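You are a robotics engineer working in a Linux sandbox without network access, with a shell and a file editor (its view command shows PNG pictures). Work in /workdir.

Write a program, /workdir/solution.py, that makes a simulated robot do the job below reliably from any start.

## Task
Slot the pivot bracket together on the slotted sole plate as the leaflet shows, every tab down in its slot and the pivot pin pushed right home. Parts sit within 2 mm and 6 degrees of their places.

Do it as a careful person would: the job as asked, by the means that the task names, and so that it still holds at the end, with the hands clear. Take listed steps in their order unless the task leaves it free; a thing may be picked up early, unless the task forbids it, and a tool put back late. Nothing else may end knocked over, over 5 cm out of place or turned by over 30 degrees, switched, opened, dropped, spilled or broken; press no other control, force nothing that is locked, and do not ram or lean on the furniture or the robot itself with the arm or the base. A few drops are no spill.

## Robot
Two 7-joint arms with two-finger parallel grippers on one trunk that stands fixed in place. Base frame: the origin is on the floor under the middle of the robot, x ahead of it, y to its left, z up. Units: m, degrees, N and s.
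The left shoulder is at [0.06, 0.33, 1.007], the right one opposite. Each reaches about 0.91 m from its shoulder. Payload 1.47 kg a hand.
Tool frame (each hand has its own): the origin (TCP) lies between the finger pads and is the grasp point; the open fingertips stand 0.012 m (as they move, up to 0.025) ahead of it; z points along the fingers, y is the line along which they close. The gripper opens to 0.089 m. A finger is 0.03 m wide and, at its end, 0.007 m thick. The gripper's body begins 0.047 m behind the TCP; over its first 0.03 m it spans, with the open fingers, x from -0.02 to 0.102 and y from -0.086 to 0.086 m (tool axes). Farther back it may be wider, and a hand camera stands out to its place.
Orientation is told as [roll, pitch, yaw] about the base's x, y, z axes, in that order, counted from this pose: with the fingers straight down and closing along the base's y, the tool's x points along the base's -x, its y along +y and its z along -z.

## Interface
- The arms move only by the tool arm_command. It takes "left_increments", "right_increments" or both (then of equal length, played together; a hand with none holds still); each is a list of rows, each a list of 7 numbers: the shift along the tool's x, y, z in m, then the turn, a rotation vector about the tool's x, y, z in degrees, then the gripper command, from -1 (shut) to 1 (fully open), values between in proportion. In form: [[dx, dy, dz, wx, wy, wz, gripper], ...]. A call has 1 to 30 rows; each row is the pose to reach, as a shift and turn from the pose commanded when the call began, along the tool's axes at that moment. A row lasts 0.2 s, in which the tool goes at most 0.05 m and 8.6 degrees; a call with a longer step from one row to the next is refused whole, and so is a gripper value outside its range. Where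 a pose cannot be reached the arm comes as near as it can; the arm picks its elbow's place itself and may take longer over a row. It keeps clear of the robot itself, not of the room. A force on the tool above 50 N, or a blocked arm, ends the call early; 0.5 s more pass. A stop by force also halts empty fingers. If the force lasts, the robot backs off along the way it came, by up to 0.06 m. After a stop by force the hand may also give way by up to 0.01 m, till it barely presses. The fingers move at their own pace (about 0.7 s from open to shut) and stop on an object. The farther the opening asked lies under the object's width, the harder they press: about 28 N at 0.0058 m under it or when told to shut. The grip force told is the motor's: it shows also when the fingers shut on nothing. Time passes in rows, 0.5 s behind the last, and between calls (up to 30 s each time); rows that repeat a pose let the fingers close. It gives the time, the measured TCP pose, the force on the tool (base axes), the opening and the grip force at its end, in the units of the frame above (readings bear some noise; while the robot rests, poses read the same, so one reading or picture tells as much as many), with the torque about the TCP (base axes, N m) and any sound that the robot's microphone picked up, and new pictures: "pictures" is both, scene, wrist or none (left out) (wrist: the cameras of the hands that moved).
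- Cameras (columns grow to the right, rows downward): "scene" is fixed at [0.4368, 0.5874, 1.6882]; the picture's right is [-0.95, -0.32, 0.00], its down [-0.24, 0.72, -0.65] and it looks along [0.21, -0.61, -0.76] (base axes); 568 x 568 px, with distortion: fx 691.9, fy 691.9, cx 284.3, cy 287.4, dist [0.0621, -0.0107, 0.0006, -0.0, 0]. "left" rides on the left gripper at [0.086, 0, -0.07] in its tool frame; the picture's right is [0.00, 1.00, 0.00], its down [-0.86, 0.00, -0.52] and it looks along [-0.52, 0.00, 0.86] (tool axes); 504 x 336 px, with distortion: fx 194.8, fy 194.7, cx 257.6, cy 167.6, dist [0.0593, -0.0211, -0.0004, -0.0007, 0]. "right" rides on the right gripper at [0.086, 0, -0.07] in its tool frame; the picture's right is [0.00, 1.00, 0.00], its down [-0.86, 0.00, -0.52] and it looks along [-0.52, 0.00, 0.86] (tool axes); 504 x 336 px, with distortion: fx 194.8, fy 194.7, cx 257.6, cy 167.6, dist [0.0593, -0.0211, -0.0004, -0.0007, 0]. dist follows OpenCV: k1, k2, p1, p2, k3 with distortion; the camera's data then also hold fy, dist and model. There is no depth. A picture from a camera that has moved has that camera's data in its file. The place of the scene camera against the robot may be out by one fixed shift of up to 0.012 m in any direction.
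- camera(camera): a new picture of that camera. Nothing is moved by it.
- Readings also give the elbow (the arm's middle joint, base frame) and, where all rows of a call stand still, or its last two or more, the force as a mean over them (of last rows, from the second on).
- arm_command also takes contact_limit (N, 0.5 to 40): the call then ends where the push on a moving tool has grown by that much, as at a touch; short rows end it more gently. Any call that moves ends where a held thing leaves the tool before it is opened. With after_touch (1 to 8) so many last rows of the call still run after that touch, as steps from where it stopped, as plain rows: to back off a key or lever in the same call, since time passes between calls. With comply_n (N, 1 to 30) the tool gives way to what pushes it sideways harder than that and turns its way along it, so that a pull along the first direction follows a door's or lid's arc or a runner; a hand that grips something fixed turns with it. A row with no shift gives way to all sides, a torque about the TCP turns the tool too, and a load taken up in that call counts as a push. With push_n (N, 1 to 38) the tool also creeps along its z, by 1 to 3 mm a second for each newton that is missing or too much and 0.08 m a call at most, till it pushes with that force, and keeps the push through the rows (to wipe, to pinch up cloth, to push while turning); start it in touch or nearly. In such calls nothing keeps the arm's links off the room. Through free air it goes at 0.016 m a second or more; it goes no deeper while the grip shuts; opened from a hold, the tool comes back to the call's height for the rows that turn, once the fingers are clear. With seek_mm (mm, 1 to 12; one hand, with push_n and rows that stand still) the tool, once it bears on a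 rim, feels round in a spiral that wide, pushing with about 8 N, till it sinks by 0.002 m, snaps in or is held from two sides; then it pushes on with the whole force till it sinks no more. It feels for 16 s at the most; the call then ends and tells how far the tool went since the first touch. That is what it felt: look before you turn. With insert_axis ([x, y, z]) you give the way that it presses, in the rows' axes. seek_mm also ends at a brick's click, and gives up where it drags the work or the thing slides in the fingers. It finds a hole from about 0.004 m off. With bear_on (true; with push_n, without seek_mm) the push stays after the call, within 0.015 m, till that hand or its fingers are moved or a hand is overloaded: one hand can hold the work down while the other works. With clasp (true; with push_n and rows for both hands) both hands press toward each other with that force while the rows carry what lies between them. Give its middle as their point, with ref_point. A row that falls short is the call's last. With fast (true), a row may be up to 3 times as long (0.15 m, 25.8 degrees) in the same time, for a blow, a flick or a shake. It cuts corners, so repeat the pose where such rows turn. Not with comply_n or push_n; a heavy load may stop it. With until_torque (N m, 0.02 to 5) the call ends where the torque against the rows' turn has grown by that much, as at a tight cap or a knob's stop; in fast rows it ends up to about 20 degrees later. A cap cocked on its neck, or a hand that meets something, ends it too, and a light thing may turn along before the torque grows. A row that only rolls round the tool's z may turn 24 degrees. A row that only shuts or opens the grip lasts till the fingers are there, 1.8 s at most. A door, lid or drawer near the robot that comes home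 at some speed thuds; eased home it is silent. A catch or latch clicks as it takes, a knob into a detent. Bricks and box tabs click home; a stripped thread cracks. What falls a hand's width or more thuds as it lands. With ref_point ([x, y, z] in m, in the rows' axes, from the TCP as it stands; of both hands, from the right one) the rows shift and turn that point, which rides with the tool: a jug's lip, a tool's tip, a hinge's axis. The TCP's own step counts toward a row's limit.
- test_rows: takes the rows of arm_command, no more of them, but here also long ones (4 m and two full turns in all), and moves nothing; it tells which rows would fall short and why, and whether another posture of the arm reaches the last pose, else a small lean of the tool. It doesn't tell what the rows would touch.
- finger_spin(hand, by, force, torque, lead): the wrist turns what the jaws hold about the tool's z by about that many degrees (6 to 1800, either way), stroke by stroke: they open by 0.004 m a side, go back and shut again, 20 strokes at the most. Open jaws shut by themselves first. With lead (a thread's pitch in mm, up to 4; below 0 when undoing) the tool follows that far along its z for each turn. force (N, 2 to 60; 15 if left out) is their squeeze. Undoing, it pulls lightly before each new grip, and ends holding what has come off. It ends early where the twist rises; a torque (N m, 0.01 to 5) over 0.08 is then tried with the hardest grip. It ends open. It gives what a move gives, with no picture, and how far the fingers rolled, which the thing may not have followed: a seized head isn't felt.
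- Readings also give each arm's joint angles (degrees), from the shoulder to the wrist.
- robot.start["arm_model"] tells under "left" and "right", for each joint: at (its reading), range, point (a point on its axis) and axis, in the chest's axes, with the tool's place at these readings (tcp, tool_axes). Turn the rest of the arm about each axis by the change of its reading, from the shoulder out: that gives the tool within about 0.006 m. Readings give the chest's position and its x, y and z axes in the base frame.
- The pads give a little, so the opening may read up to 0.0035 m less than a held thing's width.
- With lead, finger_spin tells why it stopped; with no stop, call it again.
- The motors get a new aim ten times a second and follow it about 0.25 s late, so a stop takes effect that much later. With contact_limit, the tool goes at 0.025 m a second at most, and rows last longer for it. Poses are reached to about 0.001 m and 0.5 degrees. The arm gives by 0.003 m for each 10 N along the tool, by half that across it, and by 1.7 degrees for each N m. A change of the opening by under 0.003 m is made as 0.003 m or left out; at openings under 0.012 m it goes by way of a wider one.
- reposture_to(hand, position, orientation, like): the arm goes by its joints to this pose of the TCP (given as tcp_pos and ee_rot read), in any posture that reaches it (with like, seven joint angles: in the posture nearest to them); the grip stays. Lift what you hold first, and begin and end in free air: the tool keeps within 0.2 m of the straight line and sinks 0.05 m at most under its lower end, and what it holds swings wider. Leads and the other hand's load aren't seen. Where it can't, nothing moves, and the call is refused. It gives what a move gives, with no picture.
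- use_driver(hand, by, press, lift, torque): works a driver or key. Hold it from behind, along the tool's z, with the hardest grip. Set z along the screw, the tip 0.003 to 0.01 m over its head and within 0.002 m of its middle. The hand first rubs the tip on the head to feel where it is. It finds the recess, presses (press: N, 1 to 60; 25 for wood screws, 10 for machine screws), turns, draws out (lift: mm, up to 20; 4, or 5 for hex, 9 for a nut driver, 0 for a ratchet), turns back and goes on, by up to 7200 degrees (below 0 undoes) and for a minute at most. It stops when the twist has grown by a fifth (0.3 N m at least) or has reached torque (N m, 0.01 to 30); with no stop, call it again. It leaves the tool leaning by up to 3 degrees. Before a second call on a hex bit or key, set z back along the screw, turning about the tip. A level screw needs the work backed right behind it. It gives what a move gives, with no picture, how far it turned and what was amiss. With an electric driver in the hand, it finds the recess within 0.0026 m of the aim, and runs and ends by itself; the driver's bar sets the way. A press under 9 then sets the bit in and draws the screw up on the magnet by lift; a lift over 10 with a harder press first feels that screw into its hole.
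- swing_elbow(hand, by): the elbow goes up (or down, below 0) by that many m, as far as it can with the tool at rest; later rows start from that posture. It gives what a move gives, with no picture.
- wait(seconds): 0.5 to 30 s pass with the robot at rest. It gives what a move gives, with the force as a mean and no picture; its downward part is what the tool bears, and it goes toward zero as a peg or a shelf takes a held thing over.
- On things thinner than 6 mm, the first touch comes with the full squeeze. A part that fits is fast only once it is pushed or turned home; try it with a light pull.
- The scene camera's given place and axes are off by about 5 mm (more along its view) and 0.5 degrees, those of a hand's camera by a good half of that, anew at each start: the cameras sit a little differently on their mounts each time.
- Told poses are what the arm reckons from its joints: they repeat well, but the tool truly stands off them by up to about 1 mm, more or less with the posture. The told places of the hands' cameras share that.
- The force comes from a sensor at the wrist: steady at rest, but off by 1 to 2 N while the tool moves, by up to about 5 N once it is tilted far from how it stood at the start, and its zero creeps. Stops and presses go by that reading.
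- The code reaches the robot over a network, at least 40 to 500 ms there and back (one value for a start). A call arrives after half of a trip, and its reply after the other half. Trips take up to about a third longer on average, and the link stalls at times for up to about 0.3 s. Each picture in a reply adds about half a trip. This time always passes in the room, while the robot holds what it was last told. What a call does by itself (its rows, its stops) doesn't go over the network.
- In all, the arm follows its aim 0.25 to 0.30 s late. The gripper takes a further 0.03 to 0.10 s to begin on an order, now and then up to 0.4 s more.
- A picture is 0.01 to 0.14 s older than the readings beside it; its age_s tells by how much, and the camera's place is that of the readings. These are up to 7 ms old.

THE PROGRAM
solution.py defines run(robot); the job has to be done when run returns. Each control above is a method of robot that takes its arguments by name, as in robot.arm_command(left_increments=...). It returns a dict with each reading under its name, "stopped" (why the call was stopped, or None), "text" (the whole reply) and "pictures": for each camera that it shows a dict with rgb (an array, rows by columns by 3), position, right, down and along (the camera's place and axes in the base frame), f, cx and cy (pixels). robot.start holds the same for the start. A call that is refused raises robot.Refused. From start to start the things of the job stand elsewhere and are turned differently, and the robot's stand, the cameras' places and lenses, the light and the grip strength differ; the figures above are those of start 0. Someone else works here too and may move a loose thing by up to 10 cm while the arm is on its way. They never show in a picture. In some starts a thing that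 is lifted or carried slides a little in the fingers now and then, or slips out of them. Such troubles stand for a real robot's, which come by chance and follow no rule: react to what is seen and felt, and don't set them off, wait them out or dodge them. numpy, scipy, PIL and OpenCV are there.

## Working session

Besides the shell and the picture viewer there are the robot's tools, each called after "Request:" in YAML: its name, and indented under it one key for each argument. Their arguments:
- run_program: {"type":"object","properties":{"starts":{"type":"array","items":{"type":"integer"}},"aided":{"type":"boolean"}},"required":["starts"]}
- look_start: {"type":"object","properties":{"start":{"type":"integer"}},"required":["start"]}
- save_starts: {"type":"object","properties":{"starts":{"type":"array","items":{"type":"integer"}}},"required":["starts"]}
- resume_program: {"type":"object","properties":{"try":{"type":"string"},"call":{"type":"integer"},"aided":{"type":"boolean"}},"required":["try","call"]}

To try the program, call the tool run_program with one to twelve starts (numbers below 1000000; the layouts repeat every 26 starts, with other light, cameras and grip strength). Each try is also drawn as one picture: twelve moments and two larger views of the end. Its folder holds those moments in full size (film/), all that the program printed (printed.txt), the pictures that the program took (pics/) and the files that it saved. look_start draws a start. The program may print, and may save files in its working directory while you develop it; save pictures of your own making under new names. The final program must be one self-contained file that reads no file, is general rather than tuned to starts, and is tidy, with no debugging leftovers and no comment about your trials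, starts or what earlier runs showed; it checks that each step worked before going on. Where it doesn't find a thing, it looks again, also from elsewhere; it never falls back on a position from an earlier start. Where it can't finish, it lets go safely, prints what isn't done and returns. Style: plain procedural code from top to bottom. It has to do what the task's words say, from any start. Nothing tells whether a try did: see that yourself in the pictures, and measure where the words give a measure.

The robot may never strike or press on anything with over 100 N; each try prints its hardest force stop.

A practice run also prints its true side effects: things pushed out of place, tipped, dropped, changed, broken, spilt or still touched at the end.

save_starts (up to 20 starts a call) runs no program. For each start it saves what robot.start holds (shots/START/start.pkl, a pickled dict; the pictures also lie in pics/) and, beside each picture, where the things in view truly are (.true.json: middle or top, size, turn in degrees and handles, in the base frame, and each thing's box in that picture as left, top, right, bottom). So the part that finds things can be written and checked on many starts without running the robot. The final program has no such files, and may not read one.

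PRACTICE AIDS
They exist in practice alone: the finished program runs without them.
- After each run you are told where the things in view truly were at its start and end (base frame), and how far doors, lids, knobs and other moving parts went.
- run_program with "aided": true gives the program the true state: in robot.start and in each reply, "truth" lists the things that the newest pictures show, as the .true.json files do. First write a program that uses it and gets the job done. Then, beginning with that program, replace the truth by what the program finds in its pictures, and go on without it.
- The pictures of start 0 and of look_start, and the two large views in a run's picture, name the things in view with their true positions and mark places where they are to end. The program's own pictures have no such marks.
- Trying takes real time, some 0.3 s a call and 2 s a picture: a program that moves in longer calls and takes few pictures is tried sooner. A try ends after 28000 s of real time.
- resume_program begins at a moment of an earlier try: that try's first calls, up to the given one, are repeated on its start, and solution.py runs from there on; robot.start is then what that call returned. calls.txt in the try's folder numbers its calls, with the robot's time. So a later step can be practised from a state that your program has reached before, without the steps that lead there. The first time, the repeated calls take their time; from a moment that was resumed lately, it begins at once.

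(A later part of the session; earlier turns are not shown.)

```bash
cd /workdir && cat src/e_find.py src/f_plan.py
```

```text
# ---------------------------------------------------------------- finding the kit

BENCH_AREA = ((0.5, 0.92), (-0.58, 0.42))
LEVEL = (4, 4, 1, 0, 0, 3)
ANY_WAY = (4, 4, 4, 8, 8, 8)


def things_named(name):
    return [thing for thing in state["things"] if thing["name"] == name]


def loose(name):
    return [part for part in things_named(name) if part["seat"] is None]


def forget(thing):
    state["things"] = [other for other in state["things"] if other is not thing]


def add_thing(name, pose):
    state["things"].append(dict(name=name, pose=pose, seat=None))
    return state["things"][-1]


def put_sole(pose):
    """Notes where the sole plate is, and with it the parts that are seated on it."""
    for thing in state["things"]:
        if thing["name"] == "sole":
            thing["pose"] = pose
        elif thing["seat"] is not None:
            thing["pose"] = pose @ thing["seat"]


def sole_pose():
    return things_named("sole")[0]["pose"]


def gaze(hand, point, distance, spin=0, out=0, aside=0):
    """A tool pose from which the camera sees the point clear of the fingers."""
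    sight = MOUNT[:3, 3] + distance * unit([-0.33, 0, 0.94])
    for more in range(0, 50, 2):
        pose = tool_at(hand, point, spin, outward(hand, point, out + more, aside)) @ shift(-sight)
        if stretch(hand, pose) < LONGEST_REACH - 0.01:
            break
    return pose


def look_from(hand, pose):
    """A picture from this pose, or from above it where it is not well over all that may stand on the bench."""
    travel(hand, within_reach(hand, raised(pose, max(0, state["bench"] + 0.16 - pose[2, 3]))))
    return look(hand)


def overview(spin=0):
    """Pictures of the whole bench."""
    views = []
    for hand, spots in (("left", [(0.6, 0.3), (0.8, 0.28), (0.8, 0.08), (0.6, 0.05)]),
                        ("right", [(0.6, -0.32), (0.8, -0.33), (0.8, -0.13), (0.62, -0.1)])):
        make_way(hand)
        state["opening"][hand] = FULL_OPENING
        views += [look_from(hand, gaze(hand, (x, y, state["bench"]), 0.27, spin, 15 + abs(spin) / 3)) for x, y in spots]
    return views


def close_views(point):
    """Three pictures of a spot from near by and from different sides."""
    hand = "left" if point[1] > 0 else "right"
    make_way(hand)
    state["opening"][hand] = FULL_OPENING
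    things, points, views = others_than(), hand_points(FULL_OPENING), []
    for out, aside in ((0, 0), (35, 30), (35, -30), (50, 0), (20, 0)):
        pose = gaze(hand, point, 0.17, 0, out, aside)
        while clearance(carry(pose, points), things) < 0.025:
            pose = within_reach(hand, raised(pose, 0.01))
        if len(views) < 3 and fence_room(carry(pose, points)) > 0.02:
            travel(hand, pose)
            views.append(look(hand))
    return views


def best_fit(shape, poses, views, slack=LEVEL, others=(), reaches=(4, 2.5, 1.5)):
    fits = [fit(shape, pose, views, slack, reaches, others) for pose in poses]
    return max(fits, key=lambda found: found["match"] * min(1, found["count"] / 60))


def calibrate(views, sole):
    """Finds how the hand cameras sit on their mounts, and the sole plate's pose, from views of that plate."""
    sightings = []
    for view in views:
        found = fit(SHAPES["sole"], sole, [view], (8, 8, 8, 1, 1, 2), (9, 6, 4, 2.5, 1.5, 1.2))
        if found["match"] > 0.5 and found["count"] > 200:
            spread = 3 * np.linalg.inv(found["information"]) + np.diag([0.35 * MM] * 3 + [0.06 * DEG] * 3) ** 2
            sightings.append((view, inverse(view["pose"]) @ found["pose"], np.linalg.cholesky(np.linalg.inv(spread)).T))
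    if any(sum(view["hand"] == hand for view, _, _ in sightings) < 4 for hand in HANDS):
        return None

    def unpack(x):
        mounts = {"left": MOUNT @ twist(x[:6]), "right": MOUNT @ twist(x[6:12])}
        return mounts, flat_pose(*(sole[:3, 3] + x[12:15]), heading(sole) + x[15] / DEG)

    def misfit(x):
        mounts, plate = unpack(x)
        rows = [weight @ untwist(inverse(plate) @ view["tool"] @ mounts[view["hand"]] @ seen)
                for view, seen, weight in sightings]
        return np.concatenate(rows + [x[:12] / np.tile([3 * MM] * 3 + [0.4 * DEG] * 3, 2)])

    state["mount"], plate = unpack(least_squares(misfit, np.zeros(16), loss="soft_l1", f_scale=2, x_scale=1e-3).x)
    for view in views:
        view["pose"] = view["tool"] @ state["mount"][view["hand"]]
    return plate


def find_level(name, views, region=BENCH_AREA):
    """Finds a rack with its parts, the deck, the pin or the sole plate; None if it is not to be seen."""
    shape = SHAPES[name] + [body for part, place in WITH_IT.get(name, ()) if part in NEEDED for body in moved(SHAPES[part], place)]
    yaws = range(0, 360 if name in ("pin", "rib rack") else 180, 2)
    others = others_than(*things_named(name))
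    poses = search(PIN_PLAN if name == "pin" else SHAPES[name], views, state["bench"] + STANDS[name], region,
                   range(0, 180, 2) if name == "rib rack" else yaws, 8 if name == "pin" else 4)
    if name in ("pin", "rib rack"):
        middle = shift(-0.022 if name == "pin" else 0, 0, 0)
        poses += [pose @ middle @ turn(Z, 180) @ inverse(middle) for pose in poses]
    poses = [pose for pose in poses if all(np.linalg.norm(pose[:2, 3] - other[:2, 3]) > 0.04 for _, other in others)]
    found = best_fit(shape, poses, views, others=others) if poses else None
    return found["pose"] if found and found["match"] > 0.4 else None


def brass_share(view, pose, others):
    """How much of a boss at this pose the view shows as brass; None where it shows too little of it."""
    if "brass" not in view:
        view["brass"] = cv2.dilate(brass(view).astype(np.uint8), np.ones((3, 3), np.uint8))
    points = carry(pose, [(x * MM, y * MM, z * MM) for x, y in arc(0, 0, 10) for z in (3, 8, 13)])
    pixels, shown = project(view, points)
    at = np.clip(np.round(pixels).astype(int), 0, np.array(view["free"].shape[::-1]) - 1)
    shown &= view["free"][at[:, 1], at[:, 0]] & ~hidden(view["pose"][:3, 3], points, others)
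    return view["brass"][at[shown, 1], at[shown, 0]].mean() if shown.mean() > 0.5 else None


def find_bosses(views, others):
    """Poses of the bosses that stand on the bench, surest first."""
    level = state["bench"] + STANDS["boss"]
    spots = []
    for view in views:
        blobs = cv2.morphologyEx(brass(view).astype(np.uint8), cv2.MORPH_CLOSE, np.ones((5, 5), np.uint8))
        _, _, stats, middles = cv2.connectedComponentsWithStats(blobs)
        for spot, area in zip(on_level(view, middles, level + 0.008)[1:], stats[1:, cv2.CC_STAT_AREA]):
            size = np.sqrt(area) * np.linalg.norm(spot - view["pose"][:3, 3]) / view["f"][0]
            if 0.008 < size < 0.06 and all(low - 0.02 < v < high for v, (low, high) in zip(spot, BENCH_AREA)):
                spots.append(spot)
    found = []
    for spot in spots:
        if any(np.linalg.norm(spot[:2] - pose[:2, 3]) < 0.012 and merit > 0.35 for merit, pose in found):
            continue
        starts = [flat_pose(spot[0] + dx, spot[1] + dy, level, 0) for dx, dy in ((0, 0), (4e-3, 0), (-4e-3, 0), (0, 4e-3), (0, -4e-3))]
        near = sorted((view for view in views if brass_share(view, starts[0], others) is not None),
                      key=lambda view: np.linalg.norm(view["pose"][:3, 3] - spot))[:5]
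        if near:
            best = best_fit(SHAPES["boss"], starts, near, (6, 6, 0.5, 0, 0, 0), others)
            shares = [brass_share(view, best["pose"], others) or 0 for view in near]
            found.append((best["match"] * min(1, 1.5 * np.median(shares)), best["pose"]))
    poses = []
    for merit, pose in sorted(found, key=lambda entry: -entry[0]):
        if merit > 0.25 and all(apart(pose, other)[0] > 0.02 for other in poses):
            poses.append(pose)
    return poses


def free_seats(name):
    taken = [part["seat"] for part in things_named(name) if part["seat"] is not None]
    return [seat for seat in SEATS[name] if all(apart(seat, other)[0] > 0.01 for other in taken)]


def note_pose(part, pose):
    """Notes where a part was seen, and whether that is in one of its seats."""
    part.update(pose=pose, seat=None)
    for seat in free_seats(part["name"]):
        for twin in twins(part["name"], seat):
            distance, angle = apart(sole_pose() @ twin, pose)
            if distance < 0.0025 and angle < 9:
                part.update(pose=sole_pose() @ twin, seat=twin)


def inspect_boss(point):
    """Looks closely at a boss that has fallen or been moved, and notes how it lies."""
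    views, others = close_views(point), others_than()
    plate = sole_pose()[2, 3]
    on_plate = np.all(np.abs(carry(inverse(sole_pose()), point)[:2]) < (0.12, 0.08))
    floors = np.array([state["bench"], plate] if on_plate else [state["bench"]])
    starts = [resting_boss(np.r_[point[:2], floor], yaw, tilt)
              for floor in floors for tilt in BOSS_TILTS for yaw in range(0, 360, 30 if tilt % 180 else 360)]
    found = best_fit(SHAPES["boss"], starts, views, ANY_WAY, others, (6, 4, 2.5, 1.5, 1.2))
    pose = found["pose"]
    print("  inspect", np.round(pose[:3, 3], 3), round(tilt_of(pose)), round(found["match"], 2), found["count"])
    if found["match"] < 0.45:
        return
    tilt = min(BOSS_TILTS, key=lambda usual: abs(usual - tilt_of(pose)))
    tilt = tilt if abs(tilt - tilt_of(pose)) < 9 else tilt_of(pose)
    yaw, middle = np.arctan2(pose[1, 2], pose[0, 2]) / DEG, carry(pose, BOSS_MIDDLE)
    lowest = middle[2] - carry(resting_boss(np.zeros(3), 0, tilt), BOSS_MIDDLE)[2]
    floor = floors[np.abs(floors - lowest).argmin()]
    pose = resting_boss(np.r_[middle[:2], floor if abs(floor - lowest) < 0.003 else lowest], yaw, tilt)
    if all(apart(pose, boss["pose"])[0] > 0.012 for boss in things_named("boss")):
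        note_pose(add_thing("boss", pose), pose)


def survey():
    """Looks the bench over, calibrates the hand cameras on the sole plate and notes where everything is."""
    for hand in HANDS:
        unwind(hand)
    views = overview()
    sole = find_level("sole", views)
    if sole is None:
        raise RuntimeError("the sole plate is not to be seen")
    for hand in HANDS[::-1]:
        make_way(hand)
        views += [look_from(hand, gaze(hand, sole[:3, 3], 0.22, *way))
                  for way in ((-85, 10, -15), (-30, 35, 15), (30, 0, -20), (85, 10, 15))]
    sole = calibrate(views, sole)
    if sole is None:
        raise RuntimeError("the cameras could not be set up on the sole plate")
    state["bench"] = sole[2, 3] - STANDS["sole"]
    add_thing("sole", sole)
    for name in ("rib rack", "deck", "cheek rack", "pin"):
        pose = find_level(name, views)
        if pose is None:
            raise RuntimeError("the %s is not to be seen" % name)
        pose = levelled(pose, state["bench"] + STANDS[name])
        add_thing(name, pose)
        for other, place in WITH_IT[name]:
            add_thing(other, pose @ place)
    for pose in find_bosses(views, others_than())[:4]:
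        add_thing("boss", levelled(pose, state["bench"] + STANDS["boss"]))
    state["side_fence"] = min(thing["pose"][1, 3] - (0.19 if thing["name"] == "deck" else 0.07) for thing in state["things"])


def still_there(thing, views):
    """Whether the views show the thing where it was, or too little of it to tell."""
    found = fit(SHAPES[thing["name"]], thing["pose"], views, (2, 2, 2, 1, 1, 1), (3, 2, 1.5), others_than(thing))
    print("   still", thing["name"], round(found["match"], 2), found["count"], six(thing["pose"], found["pose"]))
    return found["count"] < 60 or found["match"] > 0.45 and apart(thing["pose"], found["pose"])[0] < 0.003


def review(spin=0):
    """Looks the bench over again after something has moved, and notes where the things are now."""
    views = overview(spin)
    sole = things_named("sole")[0]
    found = fit(SHAPES["sole"], sole["pose"], views, (10, 10, 0.3, 0, 0, 5), (9, 6, 4, 2.5, 1.5), others_than(sole))
    pose = found["pose"] if found["match"] > 0.4 else find_level("sole", views)
    if pose is None:
        raise RuntimeError("the sole plate is not to be seen")
    put_sole(levelled(min(twins("sole", pose), key=lambda twin: apart(twin, sole["pose"])[1]), sole["pose"][2, 3]))
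    for part in [thing for thing in state["things"] if thing["name"] in NEEDED and not still_there(thing, views)]:
        forget(part)
    for pose in find_bosses(views, [other for other in others_than() if other[0] is not SHAPES["boss"]]):
        bosses = things_named("boss")
        if len(bosses) < NEEDED["boss"] and all(apart(pose, boss["pose"])[0] > 0.015 for boss in bosses):
            inspect_boss(carry(pose, BOSS_MIDDLE))

# ---------------------------------------------------------------- choosing a hold

# Opening of the fingers round each part, and how far it is lifted out of its rack or held over its seat.
GAPS = {"boss": 0.036, "long rib": 0.016, "cross rib": 0.016, "deck": 0.074, "cheek": 0.016, "pin": 0.036}
LIFTS = {"boss": 0.012, "long rib": 0.02, "cross rib": 0.02, "deck": 0.012, "cheek": 0.028, "pin": 0.02}
STANDOFFS = {"boss": 0.011, "long rib": 0.011, "cross rib": 0.047, "deck": 0.011, "cheek": 0.057, "pin": 0.074}


def holds(name):
    """Tool poses in the part's frame, each with its cost; the tool leans in the plane of its pads."""
    most = {"boss": 50, "long rib": 30, "cross rib": 10, "deck": 15, "cheek": 35, "pin": 15}[name]
    for tilt in range(0, most + 1, 5):
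        sin, tan = np.sin(tilt * DEG), np.tan(tilt * DEG)
        x, z, along = {"boss": (0, 2.5 + (15 - tilt / 5) * sin, tilt / 5),
                       "long rib": (12 * tan, 14 + 15 * sin, 0),
                       "cross rib": (10 * tan, 19 + 15 * sin, 0),
                       "deck": (0, -12 - 5 * sin, 0),
                       "cheek": (14 * tan, 14 + 15 * sin, 0),
                       "pin": (18.5, -14, 0)}[name]
        yield (at_mm(x, 0, z, 180 * (name == "pin")) @ DOWN @ turn(Y, tilt)
               @ shift(along * MM, 0, -finger_tip(THICKNESS[name]))), (tilt / 25) ** 2


def before_seat(name, goal, distance):
    """The part's pose so far short of its goal: the pin goes in along its axis, all else from above."""
    return goal @ shift(distance * (X if name == "pin" else Z))


def arm_cost(hand, tools):
    spin = abs(lean_and_spin(hand, tools[0])[1])
    spare = LONGEST_REACH - max(stretch(hand, tool) for tool in tools)
    if spin > 150 or spare < 0:
        return np.inf
    return (spin / 130) ** 4 + (spin / 200) ** 2 + 2 * max(0, 1 - spare / 0.04) ** 2


def room_cost(tool, gap, things):
    points = carry(tool, hand_points(gap))
    room = min(fence_room(points), *(clearance(points + up * Z, things) for up in (0, 0.015, 0.03, 0.05)))
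    return np.inf if room < 0.0012 else 2 * max(0, 1 - room / 0.006) ** 2


def cheapest(hand, name, poses, hold, way_out, things):
    """Of these poses of a part, the one in which the hand holds it most easily: (cost, index)."""
    costs = [arm_cost(hand, [pose @ hold, way_out(pose) @ hold]) for pose in poses]
    best = (np.inf, 0)
    for k in np.argsort(costs):
        if costs[k] < best[0]:
            best = min(best, (costs[k] + room_cost(poses[k] @ hold, GAPS[name], things), k))
    return best


def best_goal(hand, part, hold, goals):
    """The easiest of these goals for a part held this way: (cost, its pose there)."""
    name = part["name"]
    goals = [twin for goal in goals for twin in twins(name, goal)]
    cost, k = cheapest(hand, name, goals, hold, lambda pose: before_seat(name, pose, STANDOFFS[name]), others_than(part))
    return cost, goals[k]


def ways_to(part, goals):
    """For each goal, the easiest way to bring the part there, or None."""
    name, best = part["name"], [None] * len(goals)
    poses = twins(name, part["pose"])
    for (hold, cost), hand in itertools.product(holds(name), HANDS):
        bounds = np.array([way["cost"] if way else np.inf for way in best])
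        if cost < max(bounds):
            more, k = cheapest(hand, name, poses, hold, lambda pose: raised(pose, LIFTS[name]), others_than(part))
            for n in np.flatnonzero(cost + more < bounds):
                last, goal = best_goal(hand, part, hold, [goals[n]])
                if cost + more + last < bounds[n]:
                    best[n] = dict(cost=cost + more + last, part=part, hand=hand, hold=hold, pose=poses[k], goal=goal)
    return best


def easiest(ways):
    return min(filter(None, ways), key=lambda way: way["cost"], default=None)


def next_way(name):
    """Which part of this kind goes where next. The seats are shared out so that no part is left with too hard a one."""
    goals = [sole_pose() @ seat for seat in free_seats(name)]
    ways = [ways_to(part, goals) for part in loose(name)]
    costs = np.array([[way["cost"] ** 2 if way else 1e4 for way in row] for row in ways]).reshape(len(ways), len(goals))
    return easiest(ways[row][col] for row, col in zip(*linear_sum_assignment(costs)))


def free_spots(boss, allowed=lambda spot: True):
    """The nearest spots on the bench with room to set the boss down and to take it again."""
    others = others_than(boss)
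    spots = [np.array([x, y, state["bench"]]) for x in np.arange(0.55, 0.76, 0.02)
             for y in sole_pose()[1, 3] + np.arange(-0.26, 0.27, 0.02)]
    spots.sort(key=lambda spot: np.linalg.norm(spot - boss["pose"][:3, 3]) + 0.5 * spot[0])
    return list(itertools.islice((spot for spot in spots if allowed(spot) and spot[1] > state["side_fence"] + 0.12
                                  and clearance(spot + np.outer([0.005, 0.02], Z), others, 0.04, floor=False) > 0.035), 4))


def standing_way(boss):
    """The easiest way to stand a fallen boss on the bench or else to lay it so that this can be done next, or None."""
    tilt, others, spots = tilt_of(boss["pose"]), others_than(boss), free_spots(boss)
    poses = twins("boss", boss["pose"]) if tilt > 179 else [boss["pose"]]
    for new_tilt in (0, 90):
        best = None
        for lean, flip, hand in itertools.product(sorted(range(-55, 56, 5), key=abs), (0, 180), HANDS):
            leans = np.array([lean, lean - tilt + new_tilt])
            heights = np.array([carry(resting_boss(np.zeros(3), 0, either), BOSS_MIDDLE)[2] for either in (tilt, new_tilt)])
            depth = min(0.007, *((heights - 0.0018 - 0.015 * np.abs(np.sin(leans * DEG))) / np.cos(leans * DEG)))
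            cost = np.square(leans / 40).sum()
            if np.abs(leans).max() > 55 or depth < -0.003 or best and cost > best["cost"]:
                continue
            hold = (shift(BOSS_MIDDLE) @ turn(Y, lean - tilt) @ turn(Z, flip) @ DOWN
                    @ shift(0, 0, depth - finger_tip(THICKNESS["boss"])))
            more, k = cheapest(hand, "boss", poses, hold, lambda pose: raised(pose, LIFTS["boss"]), others)
            if more < np.inf and spots:
                goals = [resting_boss(spot, bearing(hand, spot) + yaw, new_tilt) for spot in spots
                         for yaw in (range(90, 271, 15) if new_tilt else range(0, 360, 15))]
                last, n = cheapest(hand, "boss", goals, hold, lambda pose: raised(pose, LIFTS["boss"]), others)
                if cost + more + last < (best["cost"] if best else np.inf):
                    best = dict(cost=cost + more + last, part=boss, hand=hand, hold=hold, pose=poses[k], goal=goals[n])
        if best:
            return best
    return None
```

```bash
cd /workdir && cat src/g_handle.py src/h_plate.py src/y_main.py src/z_debug.py
```

```text
# ---------------------------------------------------------------- picking up and putting in

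UNITS = np.array([MM, MM, MM, DEG, DEG, DEG])
STIFFNESS = np.array([4, 4, 4, 0.8, 0.8, 0.8])         # of the arm, in N per mm and N m per degree
BEARABLE = np.array([3.5, 3.5, 3.5, 0.3, 0.3, 0.3])    # N and N m that do not yet shift the sole plate
# The quick and the slow sweep that find a part's slots: which of its six freedoms, and by how many mm or degrees.
SWEEPS = {"boss": ((0, 1.3), (1, 1.3)), "long rib": ((1, 1), (5, 0.6)), "cross rib": ((1, 1), (5, 0.7)),
          "deck": ((1, 1), (5, 0.6)), "cheek": ((3, 1.3), (5, 1.2)), "pin": ((0, 1.5), (1, 1.5))}


def held_pose(hand):
    return tool_pose(hand) @ state["held"][hand][1]


def squared(in_hand):
    """A part's pose in the tool frame once the pads have centred and squared it."""
    x, y = unit(in_hand[:3, 0] * [1, 0, 1]), np.sign(in_hand[1, 1]) * Y
    return frame(np.array([x, y, np.cross(x, y)]).T, in_hand[:3, 3] * [1, 0, 1])


def take(way):
    """Goes over the part, makes sure that it is still there, and grips it."""
    part, hand, hold = way["part"], way["hand"], way["hold"]
    name, pose = part["name"], way["pose"]
    print("   == " + name, hand, np.round(pose[:3, 3], 3), "tilt", round(180 - tilt_of(hold)), "to", np.round(way["goal"][:3, 3], 3))
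    make_way(hand)
    state["opening"][hand] = FULL_OPENING
    if hand == "right":
        park(hand)
    travel(hand, within_reach(hand, raised(pose @ hold, 0.05)))
    level = frame(turn(Z, heading(pose) if tilt_of(pose) < 1 else 0)[:3, :3], pose[:3, 3])
    found = fit(moved(SHAPES[name], inverse(level) @ pose), level, [look(hand)], (3, 3, 0.7, 0, 0, 0 if name == "boss" else 2),
                (4, 2.5, 1.5, 1.2), others_than(part))
    print("   part fit", name, round(found["match"], 2), found["count"], six(level, found["pose"]))
    state["doubtful"] = part
    if found["match"] < 0.5:
        raise RuntimeError("the %s is not where it was" % name)
    part["pose"] = levelled(found["pose"], level[2, 3]) @ inverse(level) @ pose
    grasp = part["pose"] @ hold
    state["opening"][hand] = GAPS[name]
    move(hand, [raised(grasp, 0.035)] * 2)
    if follow(hand, [grasp], contact_limit=6):
        raise RuntimeError("the fingers met something on their way to the " + name)
    set_fingers({hand: 0})
    if abs(finger_gap(hand) - THICKNESS[name]) > 0.002:
        raise RuntimeError("the fingers missed the " + name)
    state["held"][hand] = (part, squared(inverse(tool_pose(hand)) @ part["pose"]))


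def let_go(hand):
    part, _ = state["held"].pop(hand)
    set_fingers({hand: GAPS[part["name"]]})
    move(hand, [within_reach(hand, raised(tool_pose(hand), 0.045))], step=0.015)


def wrench_on(hand):
    return np.array([state["reading"][hand + "_force"], state["reading"][hand + "_torque"]])


def feel_in(hand, goal, way_out, tare, patience):
    """Works the held part to its goal in short steps, led by the force; whether it got there.

    Poses are kept as offsets from the goal, in mm and degrees, with z along the way out. While the
    part sinks it gives way to what touches it; where it bears on a rim it is swept to and fro.
    """
    part, in_hand = state["held"][hand]
    out = way_out @ goal[:3, :3]
    lean = turn(Y, np.arctan2(out[0], out[2]) / DEG)
    goal, in_hand = goal @ lean, in_hand @ lean
    quick, slow = np.zeros((2, 6))
    (first, quick[first]), (second, slow[second]) = SWEEPS[part["name"]]
    unswept = (quick == 0) & (slow == 0) & (np.arange(6) < 2)
    aim = untwist(inverse(goal) @ tool_pose(hand) @ in_hand) / UNITS
    middle, level, stuck = np.zeros(6), np.inf, 0
    while True:
        now = untwist(inverse(goal) @ tool_pose(hand) @ in_hand) / UNITS
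        force, torque = (wrench_on(hand) - tare) @ goal[:3, :3]
        push = np.r_[force, torque + np.cross(carry(inverse(goal), tool_pose(hand)[:3, 3]) - now[:3] * MM, force)]
        level, stuck = (now[2], 0) if now[2] < level - 0.4 else (level, stuck + 1)
        print("      feel", stuck, np.round(now, 1), np.round(push[:3], 1), np.round(push[3:], 2))
        deep = now[2] < 2.2
        home = deep and stuck > 0 and push[2] > 4.5
        over = home or stuck > patience or now[2] < -6
        wanted, limit = middle, BEARABLE.copy()
        if over:
            limit[:] = 0
        elif stuck > 2 and not deep:
            size, phase = min(0.7 + stuck / 50, 1.8), 2 * np.pi * (stuck - 2)
            wanted = middle + size * (quick * np.sin(phase / 13) + slow * np.sin(phase / 47))
        elif np.linalg.norm(force) > 1.3:
            limit[:2] = 0
            middle[unswept] = now[unswept]
        new = aim + np.clip(0.7 * (wanted - now), (push - limit) / STIFFNESS, (push + limit) / STIFFNESS)
        press = 0.5 if over else 7 if deep or stuck % 13 == 2 else 3.2
        new[2] = aim[2] + (push[2] - press) / 2.5 if stuck or over else now[2] - 3
        stopped = send({hand: [goal @ twist(new * UNITS) @ inverse(in_hand)]}, goal @ twist(aim * UNITS) @ inverse(in_hand))
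        if stopped:
            raise RuntimeError("the %s could not be put in (%s)" % (part["name"], stopped.split(";")[0]))
        if over:
            return home
        aim = new


def set_down(hand, goal, lift):
    """Carries the held part to a place on the bench or in its rack and leaves it there."""
    part, in_hand = state["held"][hand]
    carry_to(hand, raised(goal, LIFTS[part["name"]]) @ inverse(in_hand), lift)
    feel_in(hand, goal, Z, wrench_on(hand), 20)
    part["pose"] = goal
    let_go(hand)


def fit_work(view):
    """The pose in which a close view shows the sole plate with all that is seated on it."""
    built = [thing for thing in state["things"] if thing["name"] == "sole" or thing["seat"] is not None]
    shape = [body for thing in built for body in moved(SHAPES[thing["name"]], inverse(sole_pose()) @ thing["pose"])]
    others = others_than(*built) + [(SHAPES[part["name"]], held_pose(hand)) for hand, (part, _) in state["held"].items()]
    found = fit(shape, sole_pose(), [view], (6, 6, 1, 0.1, 0.1, 3), (5, 3, 2, 1.5, 1.2), others)
    print("   sole fit", round(found["match"], 2), found["count"], six(sole_pose(), found["pose"]))
    if found["match"] < 0.4:
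        raise RuntimeError("the sole plate is not where it was")
    return found["pose"]


def side_view(hand):
    """A picture of the held part's face by the other hand's camera, or None where that hand has no room."""
    watcher, pose = other_hand(hand), held_pose(hand)
    face = pose[:3, 0 if state["held"][hand][0]["name"] == "boss" else 1]
    busy = cKDTree(carry(tool_pose(hand), moving_points(hand)))
    things, points = others_than(), hand_points(FULL_OPENING)
    options = []
    for distance, out, swing_by in itertools.product((0.24, 0.3), (70, 60, 50), (0, 20, -20, 40, -40)):
        tool = shift(pose[:3, 3]) @ turn(Z, swing_by) @ shift(-pose[:3, 3]) @ gaze(watcher, pose[:3, 3], distance, 0, out)
        placed = carry(tool, points)
        if (stretch(watcher, tool) < LONGEST_REACH and clearance(placed, things) > 0.02
                and fence_room(placed) > 0.06 and busy.query(placed[::3])[0].min() > 0.06):
            sight = unit(pose[:3, 3] - (tool @ MOUNT)[:3, 3])
            options.append((min(abs(sight @ face), 0.55) - distance - abs(swing_by) / 400, tool))
    if not options:
        return None
    state["opening"][watcher] = FULL_OPENING
    travel(watcher, max(options, key=lambda option: option[0])[1])
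    view = look(watcher)
    mask_lumps(view, tool_pose(hand), gripper_lumps(finger_gap(hand)))
    park(watcher)
    view["pose"] = sole_pose() @ inverse(fit_work(view)) @ view["pose"]
    return view


def measure_hold(hand):
    """Finds out from two sides how the part sits in the fingers, as it may have slid."""
    part, pose = state["held"][hand][0], held_pose(hand)
    views = [view for view in (side_view(hand), look(hand)) if view]
    starts = [pose @ shift(0, 0, -down) @ turn(Y, tilt) for down in (0, 0.005, 0.01) for tilt in (0, 6, -6)]
    found = best_fit(SHAPES[part["name"]], starts, views, (6, 0.5, 6, 0.2, 6, 0.3), others_than())
    print("  side fit", part["name"], len(views), round(found["match"], 2), found["count"], six(pose, found["pose"]))
    if found["match"] > 0.4:
        state["held"][hand] = (part, inverse(tool_pose(hand)) @ found["pose"])


def put_in(hand, goal):
    """Carries the held part to its seat, feels it home, lets go and checks that it sits."""
    part, in_hand = state["held"][hand]
    name, seat = part["name"], inverse(sole_pose()) @ goal
    carry_to(hand, before_seat(name, goal, STANDOFFS[name]) @ inverse(in_hand), LIFTS[name])
    view, tare = look(hand), wrench_on(hand)
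    held = fit(SHAPES[name], held_pose(hand), [view], (3, 1, 3, 0.2, 3, 0.3), (6, 4, 2.5, 1.5, 1.2))
    print("   held fit", name, round(held["match"], 2), held["count"], six(held_pose(hand), held["pose"]))
    seen = inverse(tool_pose(hand)) @ held["pose"]
    state["held"][hand] = (part, shift(0, seen[1, 3] - in_hand[1, 3], 0) @ in_hand)
    put_sole(levelled(fit_work(view), sole_pose()[2, 3]))
    goal = sole_pose() @ seat
    way_out = before_seat(name, goal, 1)[:3, 3] - goal[:3, 3]
    t0 = state["reading"]["t"]
    if not feel_in(hand, goal, way_out, tare, 18):
        measure_hold(hand)
        if not feel_in(hand, goal, way_out, tare, 70):
            move(hand, [shift(way_out * (STANDOFFS[name] - (held_pose(hand) - goal)[:3, 3] @ way_out)) @ tool_pose(hand)], 0.003)
            raise RuntimeError("the %s would not go in" % name)
    print("   in", name, hand, "%.0f s" % (state["reading"]["t"] - t0), six(goal, held_pose(hand)))
    part.update(pose=goal, seat=seat)
    let_go(hand)
    slack = (4, 0.5, 0.5, 0.5, 2, 2) if name == "pin" else (0.5, 0.5, 4, 2, 2, 0.5)
    found = fit(SHAPES[name], goal, [look(hand)], slack, (5, 3, 2, 1.5, 1.2), others_than(part))
    print("   seat fit", name, round(found["match"], 2), found["count"], six(goal, found["pose"]))
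    if found["match"] < 0.45 or (found["pose"] - goal)[:3, 3] @ way_out > 0.003:
        raise RuntimeError("the %s does not seem to sit right" % name)


# ---------------------------------------------------------------- drawing the plate within reach

PLATE_RIM = np.array([(x, y, z) for x in range(-110, 111, 10) for y in range(-70, 71, 10) for z in (-3, 14)
                      if abs(x) == 110 or abs(y) == 70]) * MM
FINGER_CORNER = DOWN @ turn(Y, 40) @ shift(0.015, 0, -finger_tip(0))


def pick_options(part):
    """(cost, hand, hold) for each way in which an arm reaches the part, easiest first."""
    name = part["name"]
    options = [(cost + min(arm_cost(hand, [pose @ hold, raised(pose, LIFTS[name]) @ hold]) for pose in twins(name, part["pose"])),
                hand, hold) for hand in HANDS for hold, cost in holds(name)]
    return sorted((option for option in options if option[0] < np.inf), key=lambda option: option[0])


def building_cost(sole, options):
    """How hard the arms would find it to fill the seats of a plate that lies so."""
    total = 0
    for name, parts in options.items():
        costs = np.full((len(parts), len(SEATS[name])), 50.0)
        for row, col in np.ndindex(costs.shape):
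            for cost, hand, hold in parts[row]:
                for pose in twins(name, sole @ SEATS[name][col]) if cost < costs[row, col] else ():
                    tools = [pose @ hold, before_seat(name, pose, STANDOFFS[name]) @ hold]
                    costs[row, col] = min(costs[row, col], cost + 1.5 * arm_cost(hand, tools))
        total += costs[linear_sum_assignment(costs)].sum()
    return total


def in_the_way(route, point):
    """Whether a boss at this point would be touched by the plate."""
    return any(np.linalg.norm(np.maximum(np.abs(carry(inverse(pose), point)[:2]) - (0.11, 0.07), 0)) < 0.019 for pose in route)


def plate_routes():
    """Ways to slide the plate toward the robot, as lists of poses, the best first; staying put is one of them."""
    start, yaw = sole_pose()[:3, 3], heading(sole_pose())
    bosses = things_named("boss")
    fixed = others_than(*bosses, *things_named("sole"))
    options = {name: [pick_options(part) for part in things_named(name)] for name in NEEDED if name != "boss"}
    routes = []
    for dx, dy, swing_by in itertools.product(np.arange(0, 0.6 - start[0], -0.02), np.arange(-0.03, 0.07, 0.03), (0, 20, -20)):
        route = [flat_pose(start[0] + dx * s, start[1] + dy * s, start[2], yaw + swing_by * s) for s in np.linspace(0, 1, 7)]
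        effort = np.hypot(dx, dy) / 0.08 + abs(swing_by) / 40
        if effort > 0.01:
            rooms = [clearance(carry(pose, PLATE_RIM), fixed, floor=False) for pose in route[::2]]
            if min(rooms) < min(0.012, rooms[0] - 0.001) or rooms[-1] < 0.02 or carry(route[-1], PLATE_RIM)[:, 0].min() < 0.51:
                continue
            effort += 0.5 + 0.7 * sum(in_the_way(route, boss["pose"][:3, 3]) for boss in bosses)
        routes.append((effort + building_cost(route[-1], options), route))
    return [route for _, route in sorted(routes, key=lambda entry: entry[0])]


def finger_paths(route):
    """Poses for both hands that draw the plate along the route by two of its corner holes, or None."""
    things = others_than(*things_named("sole"), *things_named("boss"))
    choices = {hand: [] for hand in HANDS}
    for hand, seat, spin in itertools.product(HANDS, SEATS["boss"], (0, 25, -25)):
        holes = [(pose @ seat)[:3, 3] for pose in route]
        tools = [flat_pose(*hole, bearing(hand, hole) + spin) @ FINGER_CORNER for hole in holes]
        cost = arm_cost(hand, tools) + abs(spin) / 50 + 3 * holes[0][0]
        if cost < np.inf:
            choices[hand].append((cost + max(room_cost(raised(tool, 0.002), 0, things) for tool in tools[::3]), tools))
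    points = hand_points(0)[::3]
    for left, right in sorted(itertools.product(*choices.values()), key=lambda pair: pair[0][0] + pair[1][0]):
        pairs = list(zip(left[1], right[1]))[::3]
        if left[0] + right[0] < np.inf and all(
                a[1, 3] - b[1, 3] > 0.07 and cKDTree(carry(a, points)).query(carry(b, points))[0].min() > 0.035 for a, b in pairs):
            return {"left": left[1], "right": right[1]}
    return None


def slide_plate(route, paths):
    for hand in HANDS:
        park(hand)
    for hand in HANDS:
        state["opening"][hand] = 0
        travel(hand, raised(paths[hand][0], 0.015))
        follow(hand, [raised(paths[hand][0], -0.009)], contact_limit=4)
        if tool_pose(hand)[2, 3] > paths[hand][0][2, 3] - 0.0012:
            raise RuntimeError("a fingertip did not find its hole in the sole plate")
    offsets = {hand: shift(tool_pose(hand)[:3, 3] - paths[hand][0][:3, 3] - 0.004 * Z) for hand in HANDS}
    stopped = send({hand: [offsets[hand] @ between(a, b, share) for a, b in zip(tools, tools[1:]) for share in (0.25, 0.5, 0.75, 1)]
                    for hand, tools in paths.items()})
    behind = np.mean([tool_pose(hand)[:2, 3] - (offsets[hand] @ paths[hand][-1])[:2, 3] for hand in HANDS], 0)
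    put_sole(shift(*behind, 0) @ route[-1])
    send({hand: [raised(tool_pose(hand), up) for up in (0.01, 0.025, 0.05)] for hand in HANDS})
    if stopped:
        raise RuntimeError("the sole plate stuck")


def set_aside(boss, route):
    """Stands a boss where the plate will not sweep."""
    spots = free_spots(boss, lambda spot: not any(in_the_way(route, spot + 0.012 * way) for way in (X, -X, Y, -Y)))
    way = easiest(ways_to(boss, [resting_boss(spot, 0, 0) for spot in spots]))
    if way is None:
        raise RuntimeError("a boss lies in the sole plate's way")
    take(way)
    set_down(way["hand"], way["goal"], LIFTS["boss"])


def bring_plate_near():
    """Slides the bare plate to where the arms can build on it; it is not slid with parts on it, as it may jolt."""
    for route in plate_routes()[:12]:
        if np.allclose(route[0], route[-1]):
            return
        paths = finger_paths(route)
        if paths:
            for boss in things_named("boss"):
                if in_the_way(route, boss["pose"][:3, 3]):
                    set_aside(boss, route)
            slide_plate(route, paths)
            return review()
    raise RuntimeError("there is no room to slide the sole plate within reach")


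# ---------------------------------------------------------------- the job

def still_to_do():
    """The names of the parts that are not seated yet, one for each part, in the leaflet's order."""
    return [name for name, count in NEEDED.items()
            for _ in range(count - sum(part["seat"] is not None for part in things_named(name)))]


def free_hands():
    """Puts back what is still held and lifts the fingers clear."""
    for hand in HANDS:
        if hand in state["held"]:
            part = state["held"][hand][0]
            if finger_gap(hand) > THICKNESS[part["name"]] / 2:
                set_down(hand, part["pose"], 0.002)
            else:
                del state["held"][hand]
        if tool_pose(hand)[2, 3] < state["bench"] + 0.13:
            if finger_gap(hand) > 0.002:
                set_fingers({hand: min(finger_gap(hand) + 0.008, FULL_OPENING)})
            move(hand, [within_reach(hand, raised(tool_pose(hand), 0.06))], step=0.015)


def look_again():
    """Finds out how things stand after a mishap."""
    part = state.pop("doubtful", None)
    if part is not None and part["name"] == "boss":
        forget(part)
    for spin in (0, -45, 45):
        review(spin)
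        missing = [name for name, count in NEEDED.items() if len(things_named(name)) < count]
        if not missing:
            return
    raise RuntimeError("a %s is not to be seen" % missing[0])


def next_step():
    fallen = [boss for boss in loose("boss") if tilt_of(boss["pose"]) > 1]
    if fallen:
        way = standing_way(fallen[0])
        if way is None:
            raise RuntimeError("a fallen boss is out of reach")
        take(way)
        set_down(way["hand"], way["goal"], LIFTS["boss"])
    elif not state.get("plate near"):
        bring_plate_near()
        state["plate near"] = True
    else:
        name = still_to_do()[0]
        way = next_way(name)
        if way is None:
            raise RuntimeError("a %s is out of reach" % name)
        take(way)
        put_in(way["hand"], way["goal"])
    state.pop("doubtful", None)


def build(mishaps=0):
    unsure = False
    while still_to_do() and mishaps < 4:
        try:
            if unsure:
                free_hands()
                look_again()
                unsure = False
            next_step()
        except RuntimeError as trouble:
            print("TROUBLE", state["reading"]["t"], trouble)
            unsure, mishaps = True, mishaps + (4 if "to be seen" in str(trouble) else 2 if "reach" in str(trouble) else 1)
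    free_hands()
    for hand in HANDS:
        park(hand)
    print("not done:", still_to_do())


def run(robot):
    begin(robot)
    survey()
    build()

# ---- development only
import pickle as _pk, time as _tm
_LOG = []
_send0, _look0 = send, look
_print0 = print
_F = []
def _dbg(*a):
    if not _F: _F.append(open("log.txt", "w"))
    _print0(*a, file=_F[0], flush=True)
def print(*a):
    _dbg(*a)
    if not str(a[0]).startswith("   "): _print0(*a)
np.set_printoptions(suppress=True, linewidth=200)
def send(paths, aim=None, **o):
    r = _send0(paths, aim, **o); R = state["reading"]
    for h, p in paths.items() if aim is None or r else ():
        e = (tool_pose(h)[:3, 3] - p[-1][:3, 3]) * 1e3
        _dbg("      %6.1f %s n%d %s e%s a%.1f F%s T%s w%.1f q7 %d el%.2f s%.3f %s %s" % (R["t"], h[0], len(p), np.round(p[-1][:3, 3], 3), np.round(e, 1), apart(tool_pose(h), p[-1])[1], R[h + "_force"], R[h + "_torque"], R[h + "_gripper_width"] * 1e3,
              R[h + "_joint angles"][6], R[h + "_elbow"][1], stretch(h, p[-1]), {k: v for k, v in o.items() if k in ("contact_limit", "push_n", "seek_mm", "comply_n")} or "", (r or "")[:150]))
    for k in R:
        if not k.startswith(("left_", "right_", "chest")) and k not in ("t", "text", "stopped", "pictures", "truth") and "joints allow" not in k + str(R[k]) and "so far" not in k: _dbg("         >>", k, str(R[k])[:300])
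    return r
def look(hand):
    v = _look0(hand)
    d = {k: v[k] for k in ("pose", "tool", "hand", "f", "c", "dist")}
    d.update(rgb=v["rgb"].astype(np.uint8), t=state["reading"]["t"], gap=finger_gap(hand), bench=state["bench"], things=[dict(t, **{"in hand": any(t is p for p, _ in state["held"].values())}) for t in state["things"]],
             opening=dict(state["opening"]), held={h: (p["name"], q) for h, (p, q) in state["held"].items()}, truth=_TRUTH[0])
    _dbg("      look #%d %s" % (len(_LOG), hand)); _LOG.append(0)
    with open("views.pkl", "ab") as f: _pk.dump(d, f)
    return v
_TRUTH = [None]
_begin0 = begin
def begin(robot):
    _begin0(robot)
    cam = robot.camera
    def camera(**k):
        r = cam(**k); _TRUTH[0] = r.get("truth"); return r
    try: robot.camera = camera
    except Exception as e: _dbg("no wrap", e)
```

```bash
cd /workdir && cat dev.py t8.py build.sh
```

```text
import numpy as np, cv2, json, pickle
def loadpic(png):
    d=json.load(open(png[:-4]+'.json'))
    for k in ('position','right','down','along','dist'): d[k]=np.array(d[k],float)
    d['rgb']=cv2.imread(png)[:,:,::-1].copy()
    return d
def KR(p):
    K=np.array([[p['f'],0,p['cx']],[0,p.get('fy',p['f']),p['cy']],[0,0,1]])
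    R=np.array([p['right'],p['down'],p['along']],float)
    u,_,vt=np.linalg.svd(R)
    return K,u@vt
def proj(p,P):
    K,R=KR(p); P=np.asarray(P,float); sh=P.shape[:-1]
    Q=(P.reshape(-1,3)-p['position'])@R.T
    x,y=Q[:,0]/Q[:,2],Q[:,1]/Q[:,2]; k1,k2,p1,p2,k3=p['dist']; r2=x*x+y*y
    g=1+k1*r2+k2*r2*r2+k3*r2**3
    xd=x*g+2*p1*x*y+p2*(r2+2*x*x); yd=y*g+p1*(r2+2*y*y)+2*p2*x*y
    return np.stack([K[0,0]*xd+K[0,2],K[1,1]*yd+K[1,2]],-1).reshape(sh+(2,))
def rays(p,uv):
    K,R=KR(p)
    n=cv2.undistortPointsIter(np.asarray(uv,float).reshape(-1,1,2),K,p['dist'],None,None,(3,50,1e-10)).reshape(-1,2)
    d=np.c_[n,np.ones(len(n))]@R
    return d/np.linalg.norm(d,axis=1)[:,None]
def onz(p,uv,z):
    d=rays(p,uv); return p['position']+d*((z-p['position'][2])/d[:,2])[:,None]
def rect(p,o,ex,ey,w,h,res):
    u,v=np.meshgrid((np.arange(int(w/res))+.5)*res-w/2,(np.arange(int(h/res))+.5)*res-h/2)
    P=np.asarray(o)+u[...,None]*np.asarray(ex)+v[...,None]*np.asarray(ey)
    m=proj(p,P).astype(np.float32)
    return cv2.remap(p['rgb'],m[...,0],m[...,1],cv2.INTER_CUBIC)
def save(n,im): cv2.imwrite(n,np.ascontiguousarray(im[:,:,::-1]) if im.ndim==3 else im)
def load(*names):
    import glob,types
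    m=types.ModuleType('sol'); src=''.join(open(f).read() for f in sorted(glob.glob('/workdir/src/*.py')) if not names or f.split('/')[-1][0] in names)
    open('/tmp/_all.py','w').write(src); exec(compile(src,'/tmp/_all.py','exec'),m.__dict__); return m
def overlay(m,view,things,k=3,mask=False,others=()):
    im=view['rgb'].astype(np.uint8).copy()
    if mask: im[~view['free']]=im[~view['free']]//2+np.array([0,0,100],np.uint8)
    im=cv2.resize(im,None,fx=k,fy=k,interpolation=cv2.INTER_CUBIC)
    for i,(shape,pose) in enumerate(things):
        P,T=m.visible_edges(view,shape,pose,[t for j,t in enumerate(things) if j!=i]+list(others))
        if len(P):
            for u,v in m.project(view,m.carry(pose,P))[0]: cv2.circle(im,(int(((u+.5)*k-.5)*16),int(((v+.5)*k-.5)*16)),16,(0,255,0),-1,cv2.LINE_AA,4)
    return im
np.set_printoptions(precision=2,suppress=True,linewidth=170)
def views_of(m,run):
    out=[]
    with open(f'/workdir/runs/{run}/views.pkl','rb') as f:
        while True:
            try: d=pickle.load(f)
            except EOFError: break
            d['rgb']=d['rgb'].astype(np.float32); d['tone']=16*np.sqrt(d['rgb']+12); d['free']=np.ones(d['rgb'].shape[:2],bool); m.mask_lumps(d,d['tool'],m.gripper_lumps(d['gap'])[:7]); out.append(d)
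    return out
class Fake:
    def __init__(s,n): s.start=pickle.load(open(f'/workdir/shots/{n%26}/start.pkl','rb'))
def truth(n): return json.load(open(f'/workdir/shots/{n%26}/pics/000_scene.true.json'))['things']

def fake_world(m,n):
    """state from the truth of layout n"""
    m.begin(Fake(n)); T=truth(n); S=m.state
    g=lambda nm:[t for t in T if t['name']==nm]
    t=g('slotted sole plate')[0]; m.add_thing('sole',m.flat_pose(*t['centre'][:2],0.746,t['yaw']))
    d=g('narrow deck plate')[0]; o=d['centre'][1]+0.29
    for name,pose in (('rib rack',m.flat_pose(.685,.195+o,.74,-90)),('deck',m.flat_pose(.67,-.29+o,.762,-90)),('cheek rack',m.flat_pose(.765,-.29+o,.74,-90)),('pin',m.flat_pose(.584,-.312+o,.764,-90))):
        m.add_thing(name,pose)
        for p,pl in m.WITH_IT[name]: m.add_thing(p,pose@pl)
    for t in g('threaded weld boss'): m.add_thing('boss',m.flat_pose(*t['centre'][:2],0.745,0))
    S['side_fence']=min(t['pose'][1,3]-(0.19 if t['name']=='deck' else 0.07) for t in S['things'])
    return o
CENTRE={'boss':(0,0,5),'long rib':(0,0,20),'cross rib':(0,0,17.5),'deck':(0,0,3),'cheek':(0,0,3),'pin':(-20.75,0,0),'sole':(0,0,-3)}
def true_near(v,name,p):
    c=[t for t in v['truth'] or [] if name in t['name'] and 'stop' not in t['name']]
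    return min(c,key=lambda t:np.linalg.norm(np.array(t['centre'])-p)) if c else None
def held_errors(m,V):
    for k,v in enumerate(V):
        for h,(n,q) in v['held'].items():
            if h!=v['hand']: continue
            P=v['tool']@q; c=m.carry(P,np.array(CENTRE[n])*1e-3); t=true_near(v,n,c)
            S=[x for x in v['things'] if x['name']=='sole'][0]['pose']; cs=m.carry(S,np.array(CENTRE['sole'])*1e-3); ts=true_near(v,'sole',cs)
            if t: print(k,round(v['t']),n,h,'true-est',(np.array(t['centre'])-c)@P[:3,:3]*1e3,'tilt',t.get('tilt'),'| sole',(np.array(ts['centre'])-cs)*1e3 if ts else None)
from dev import *
import time
m=load()
# carry planner and righting planner timing on a fake world
fake_world(m,3); S=m.state
m.put_sole(m.flat_pose(.66,-.024,.746,89))
for b,p in zip(m.things_named('boss'),((.571,-.2),(.821,.052),(.54,.189),(.54,.129))): b['pose']=m.flat_pose(*p,.745,0)
import copy
for name,c in m.NEEDED.items():
    for _ in range(c):
        t=time.time(); w=m.next_way(name); t1=time.time()
        h=w['hand']; S['held'][h]=(w['part'],m.inverse(w['hold'])); S['opening'][h]=0; S['reading'][h+'_gripper_width']=m.THICKNESS[name]
        a=m.raised(w['pose'],m.LIFTS[name])@w['hold']; b=m.before_seat(name,w['goal'],m.STANDOFFS[name])@w['hold']
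        L=m.carrying_legs(h,a,b); t2=time.time()
        print(name,h,w['pose'][:2,3],w['goal'][:2,3],'cost %.1f tilt %d'%(w['cost'],180-m.tilt_of(w['hold'])),'rise %.0f/%.0f'%((L[0][0][2,3]-a[2,3])*1e3,(L[-1][-1][2,3]-b[2,3])*1e3),'via',L[0][-1][:2,3],len(L),'%.1f %.1f s'%(t1-t,t2-t1))
        S['held'].clear(); w['part'].update(pose=w['goal'],seat=m.inverse(m.sole_pose())@w['goal'])
fake_world(m,3); m.put_sole(m.flat_pose(.66,-.024,.746,89))
b=m.things_named('boss')[0]
for p in ((.556,-.16,.74),(.79,-.1,.74),(.66,0,.746)):
  for tilt in (42,90,180):
    out=[]
    for yaw in range(0,360,60 if tilt<180 else 360):
        b['pose']=m.resting_boss(np.array(p),yaw,tilt); t=time.time(); w=m.standing_way(b)
        out.append('--' if w is None else '%s%d:%.1f'%(w['hand'][0],m.tilt_of(w['goal']),w['cost']))
    print(p,tilt,out,'%.1f s'%(time.time()-t))
cd /workdir; cat src/[a-y]_*.py > solution.py; [ "$1" = final ] || cat src/z_debug.py >> solution.py; python3 -m pyflakes solution.py 2>/dev/null; python3 -c "import solution"
```

```bash
cd /workdir && sed -i 's/^m=load()/m=load(*"abcdefghy")/' t8.py && time python3 t8.py && sh build.sh
```

```text
boss right [0.54 0.13] [ 0.61 -0.12] cost 0.3 tilt 5 rise 0/0 via [0.57 0.01] 2 9.0 0.1 s
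boss right [ 0.57 -0.2 ] [ 0.71 -0.12] cost 0.5 tilt 5 rise 0/0 via [ 0.64 -0.16] 2 5.0 0.1 s
boss left [0.54 0.19] [0.71 0.07] cost 0.5 tilt 5 rise 0/0 via [0.58 0.06] 2 2.2 0.2 s
boss left [0.82 0.05] [0.61 0.07] cost 2.1 tilt 30 rise 0/0 via [0.7  0.01] 2 0.5 0.1 s
long rib left [0.71 0.2 ] [ 0.64 -0.02] cost 0.5 tilt 0 rise 36/50 via [0.65 0.09] 2 0.3 0.4 s
long rib left [0.76 0.2 ] [ 0.68 -0.02] cost 1.9 tilt 15 rise 6/20 via [0.67 0.11] 2 0.1 0.3 s
cross rib left [0.66 0.2 ] [0.66 0.04] cost 0.4 tilt 0 rise 28/6 via [0.66 0.12] 2 0.2 0.5 s
cross rib left [0.61 0.2 ] [ 0.66 -0.08] cost 1.7 tilt 10 rise 34/12 via [0.66 0.06] 2 0.1 0.6 s
deck right [ 0.67 -0.29] [ 0.66 -0.02] cost 0.5 tilt 0 rise 41/18 via [ 0.64 -0.25] 2 0.1 1.3 s
cheek right [ 0.77 -0.33] [ 0.66 -0.04] cost 2.0 tilt 0 rise 31/6 via [ 0.65 -0.1 ] 2 0.2 0.1 s
cheek right [ 0.77 -0.25] [ 0.66 -0.  ] cost 2.1 tilt 10 rise 31/6 via [ 0.72 -0.02] 2 0.1 0.3 s
pin right [ 0.58 -0.31] [ 0.66 -0.05] cost 0.9 tilt 0 rise 38/0 via [ 0.64 -0.24] 2 0.1 0.1 s
(0.556, -0.16, 0.74) 42 ['r0:1.3', 'r0:1.3', 'r0:1.6', 'r0:1.3', 'r0:1.4', 'r0:1.6'] 14.2 s
(0.556, -0.16, 0.74) 90 ['r0:3.6', 'r0:3.5', 'r0:3.7', 'r0:3.4', 'r0:3.5', 'r0:3.8'] 3.3 s
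(0.556, -0.16, 0.74) 180 ['--'] 0.0 s
(0.79, -0.1, 0.74) 42 ['r90:1.9', 'r90:2.2', 'l0:3.1', 'r0:1.4', 'r0:1.5', 'l90:3.5'] 0.2 s
(0.79, -0.1, 0.74) 90 ['r90:2.4', 'r90:2.9', 'l0:4.7', 'r0:3.5', 'r0:5.1', 'l90:5.6'] 0.2 s
(0.79, -0.1, 0.74) 180 ['--'] 0.1 s
(0.66, 0, 0.746) 42 ['r0:1.9', 'l0:1.9', 'l0:1.3', 'l0:1.3', 'r0:1.3', 'r0:1.9'] 15.1 s
(0.66, 0, 0.746) 90 ['r90:0.5', 'l90:0.5', 'l0:3.6', 'r0:3.5', 'r0:3.5', 'r0:4.9'] 2.7 s
(0.66, 0, 0.746) 180 ['--'] 0.1 s
real	4m21.215s
user	4m21.141s
sys	0m0.034s
```

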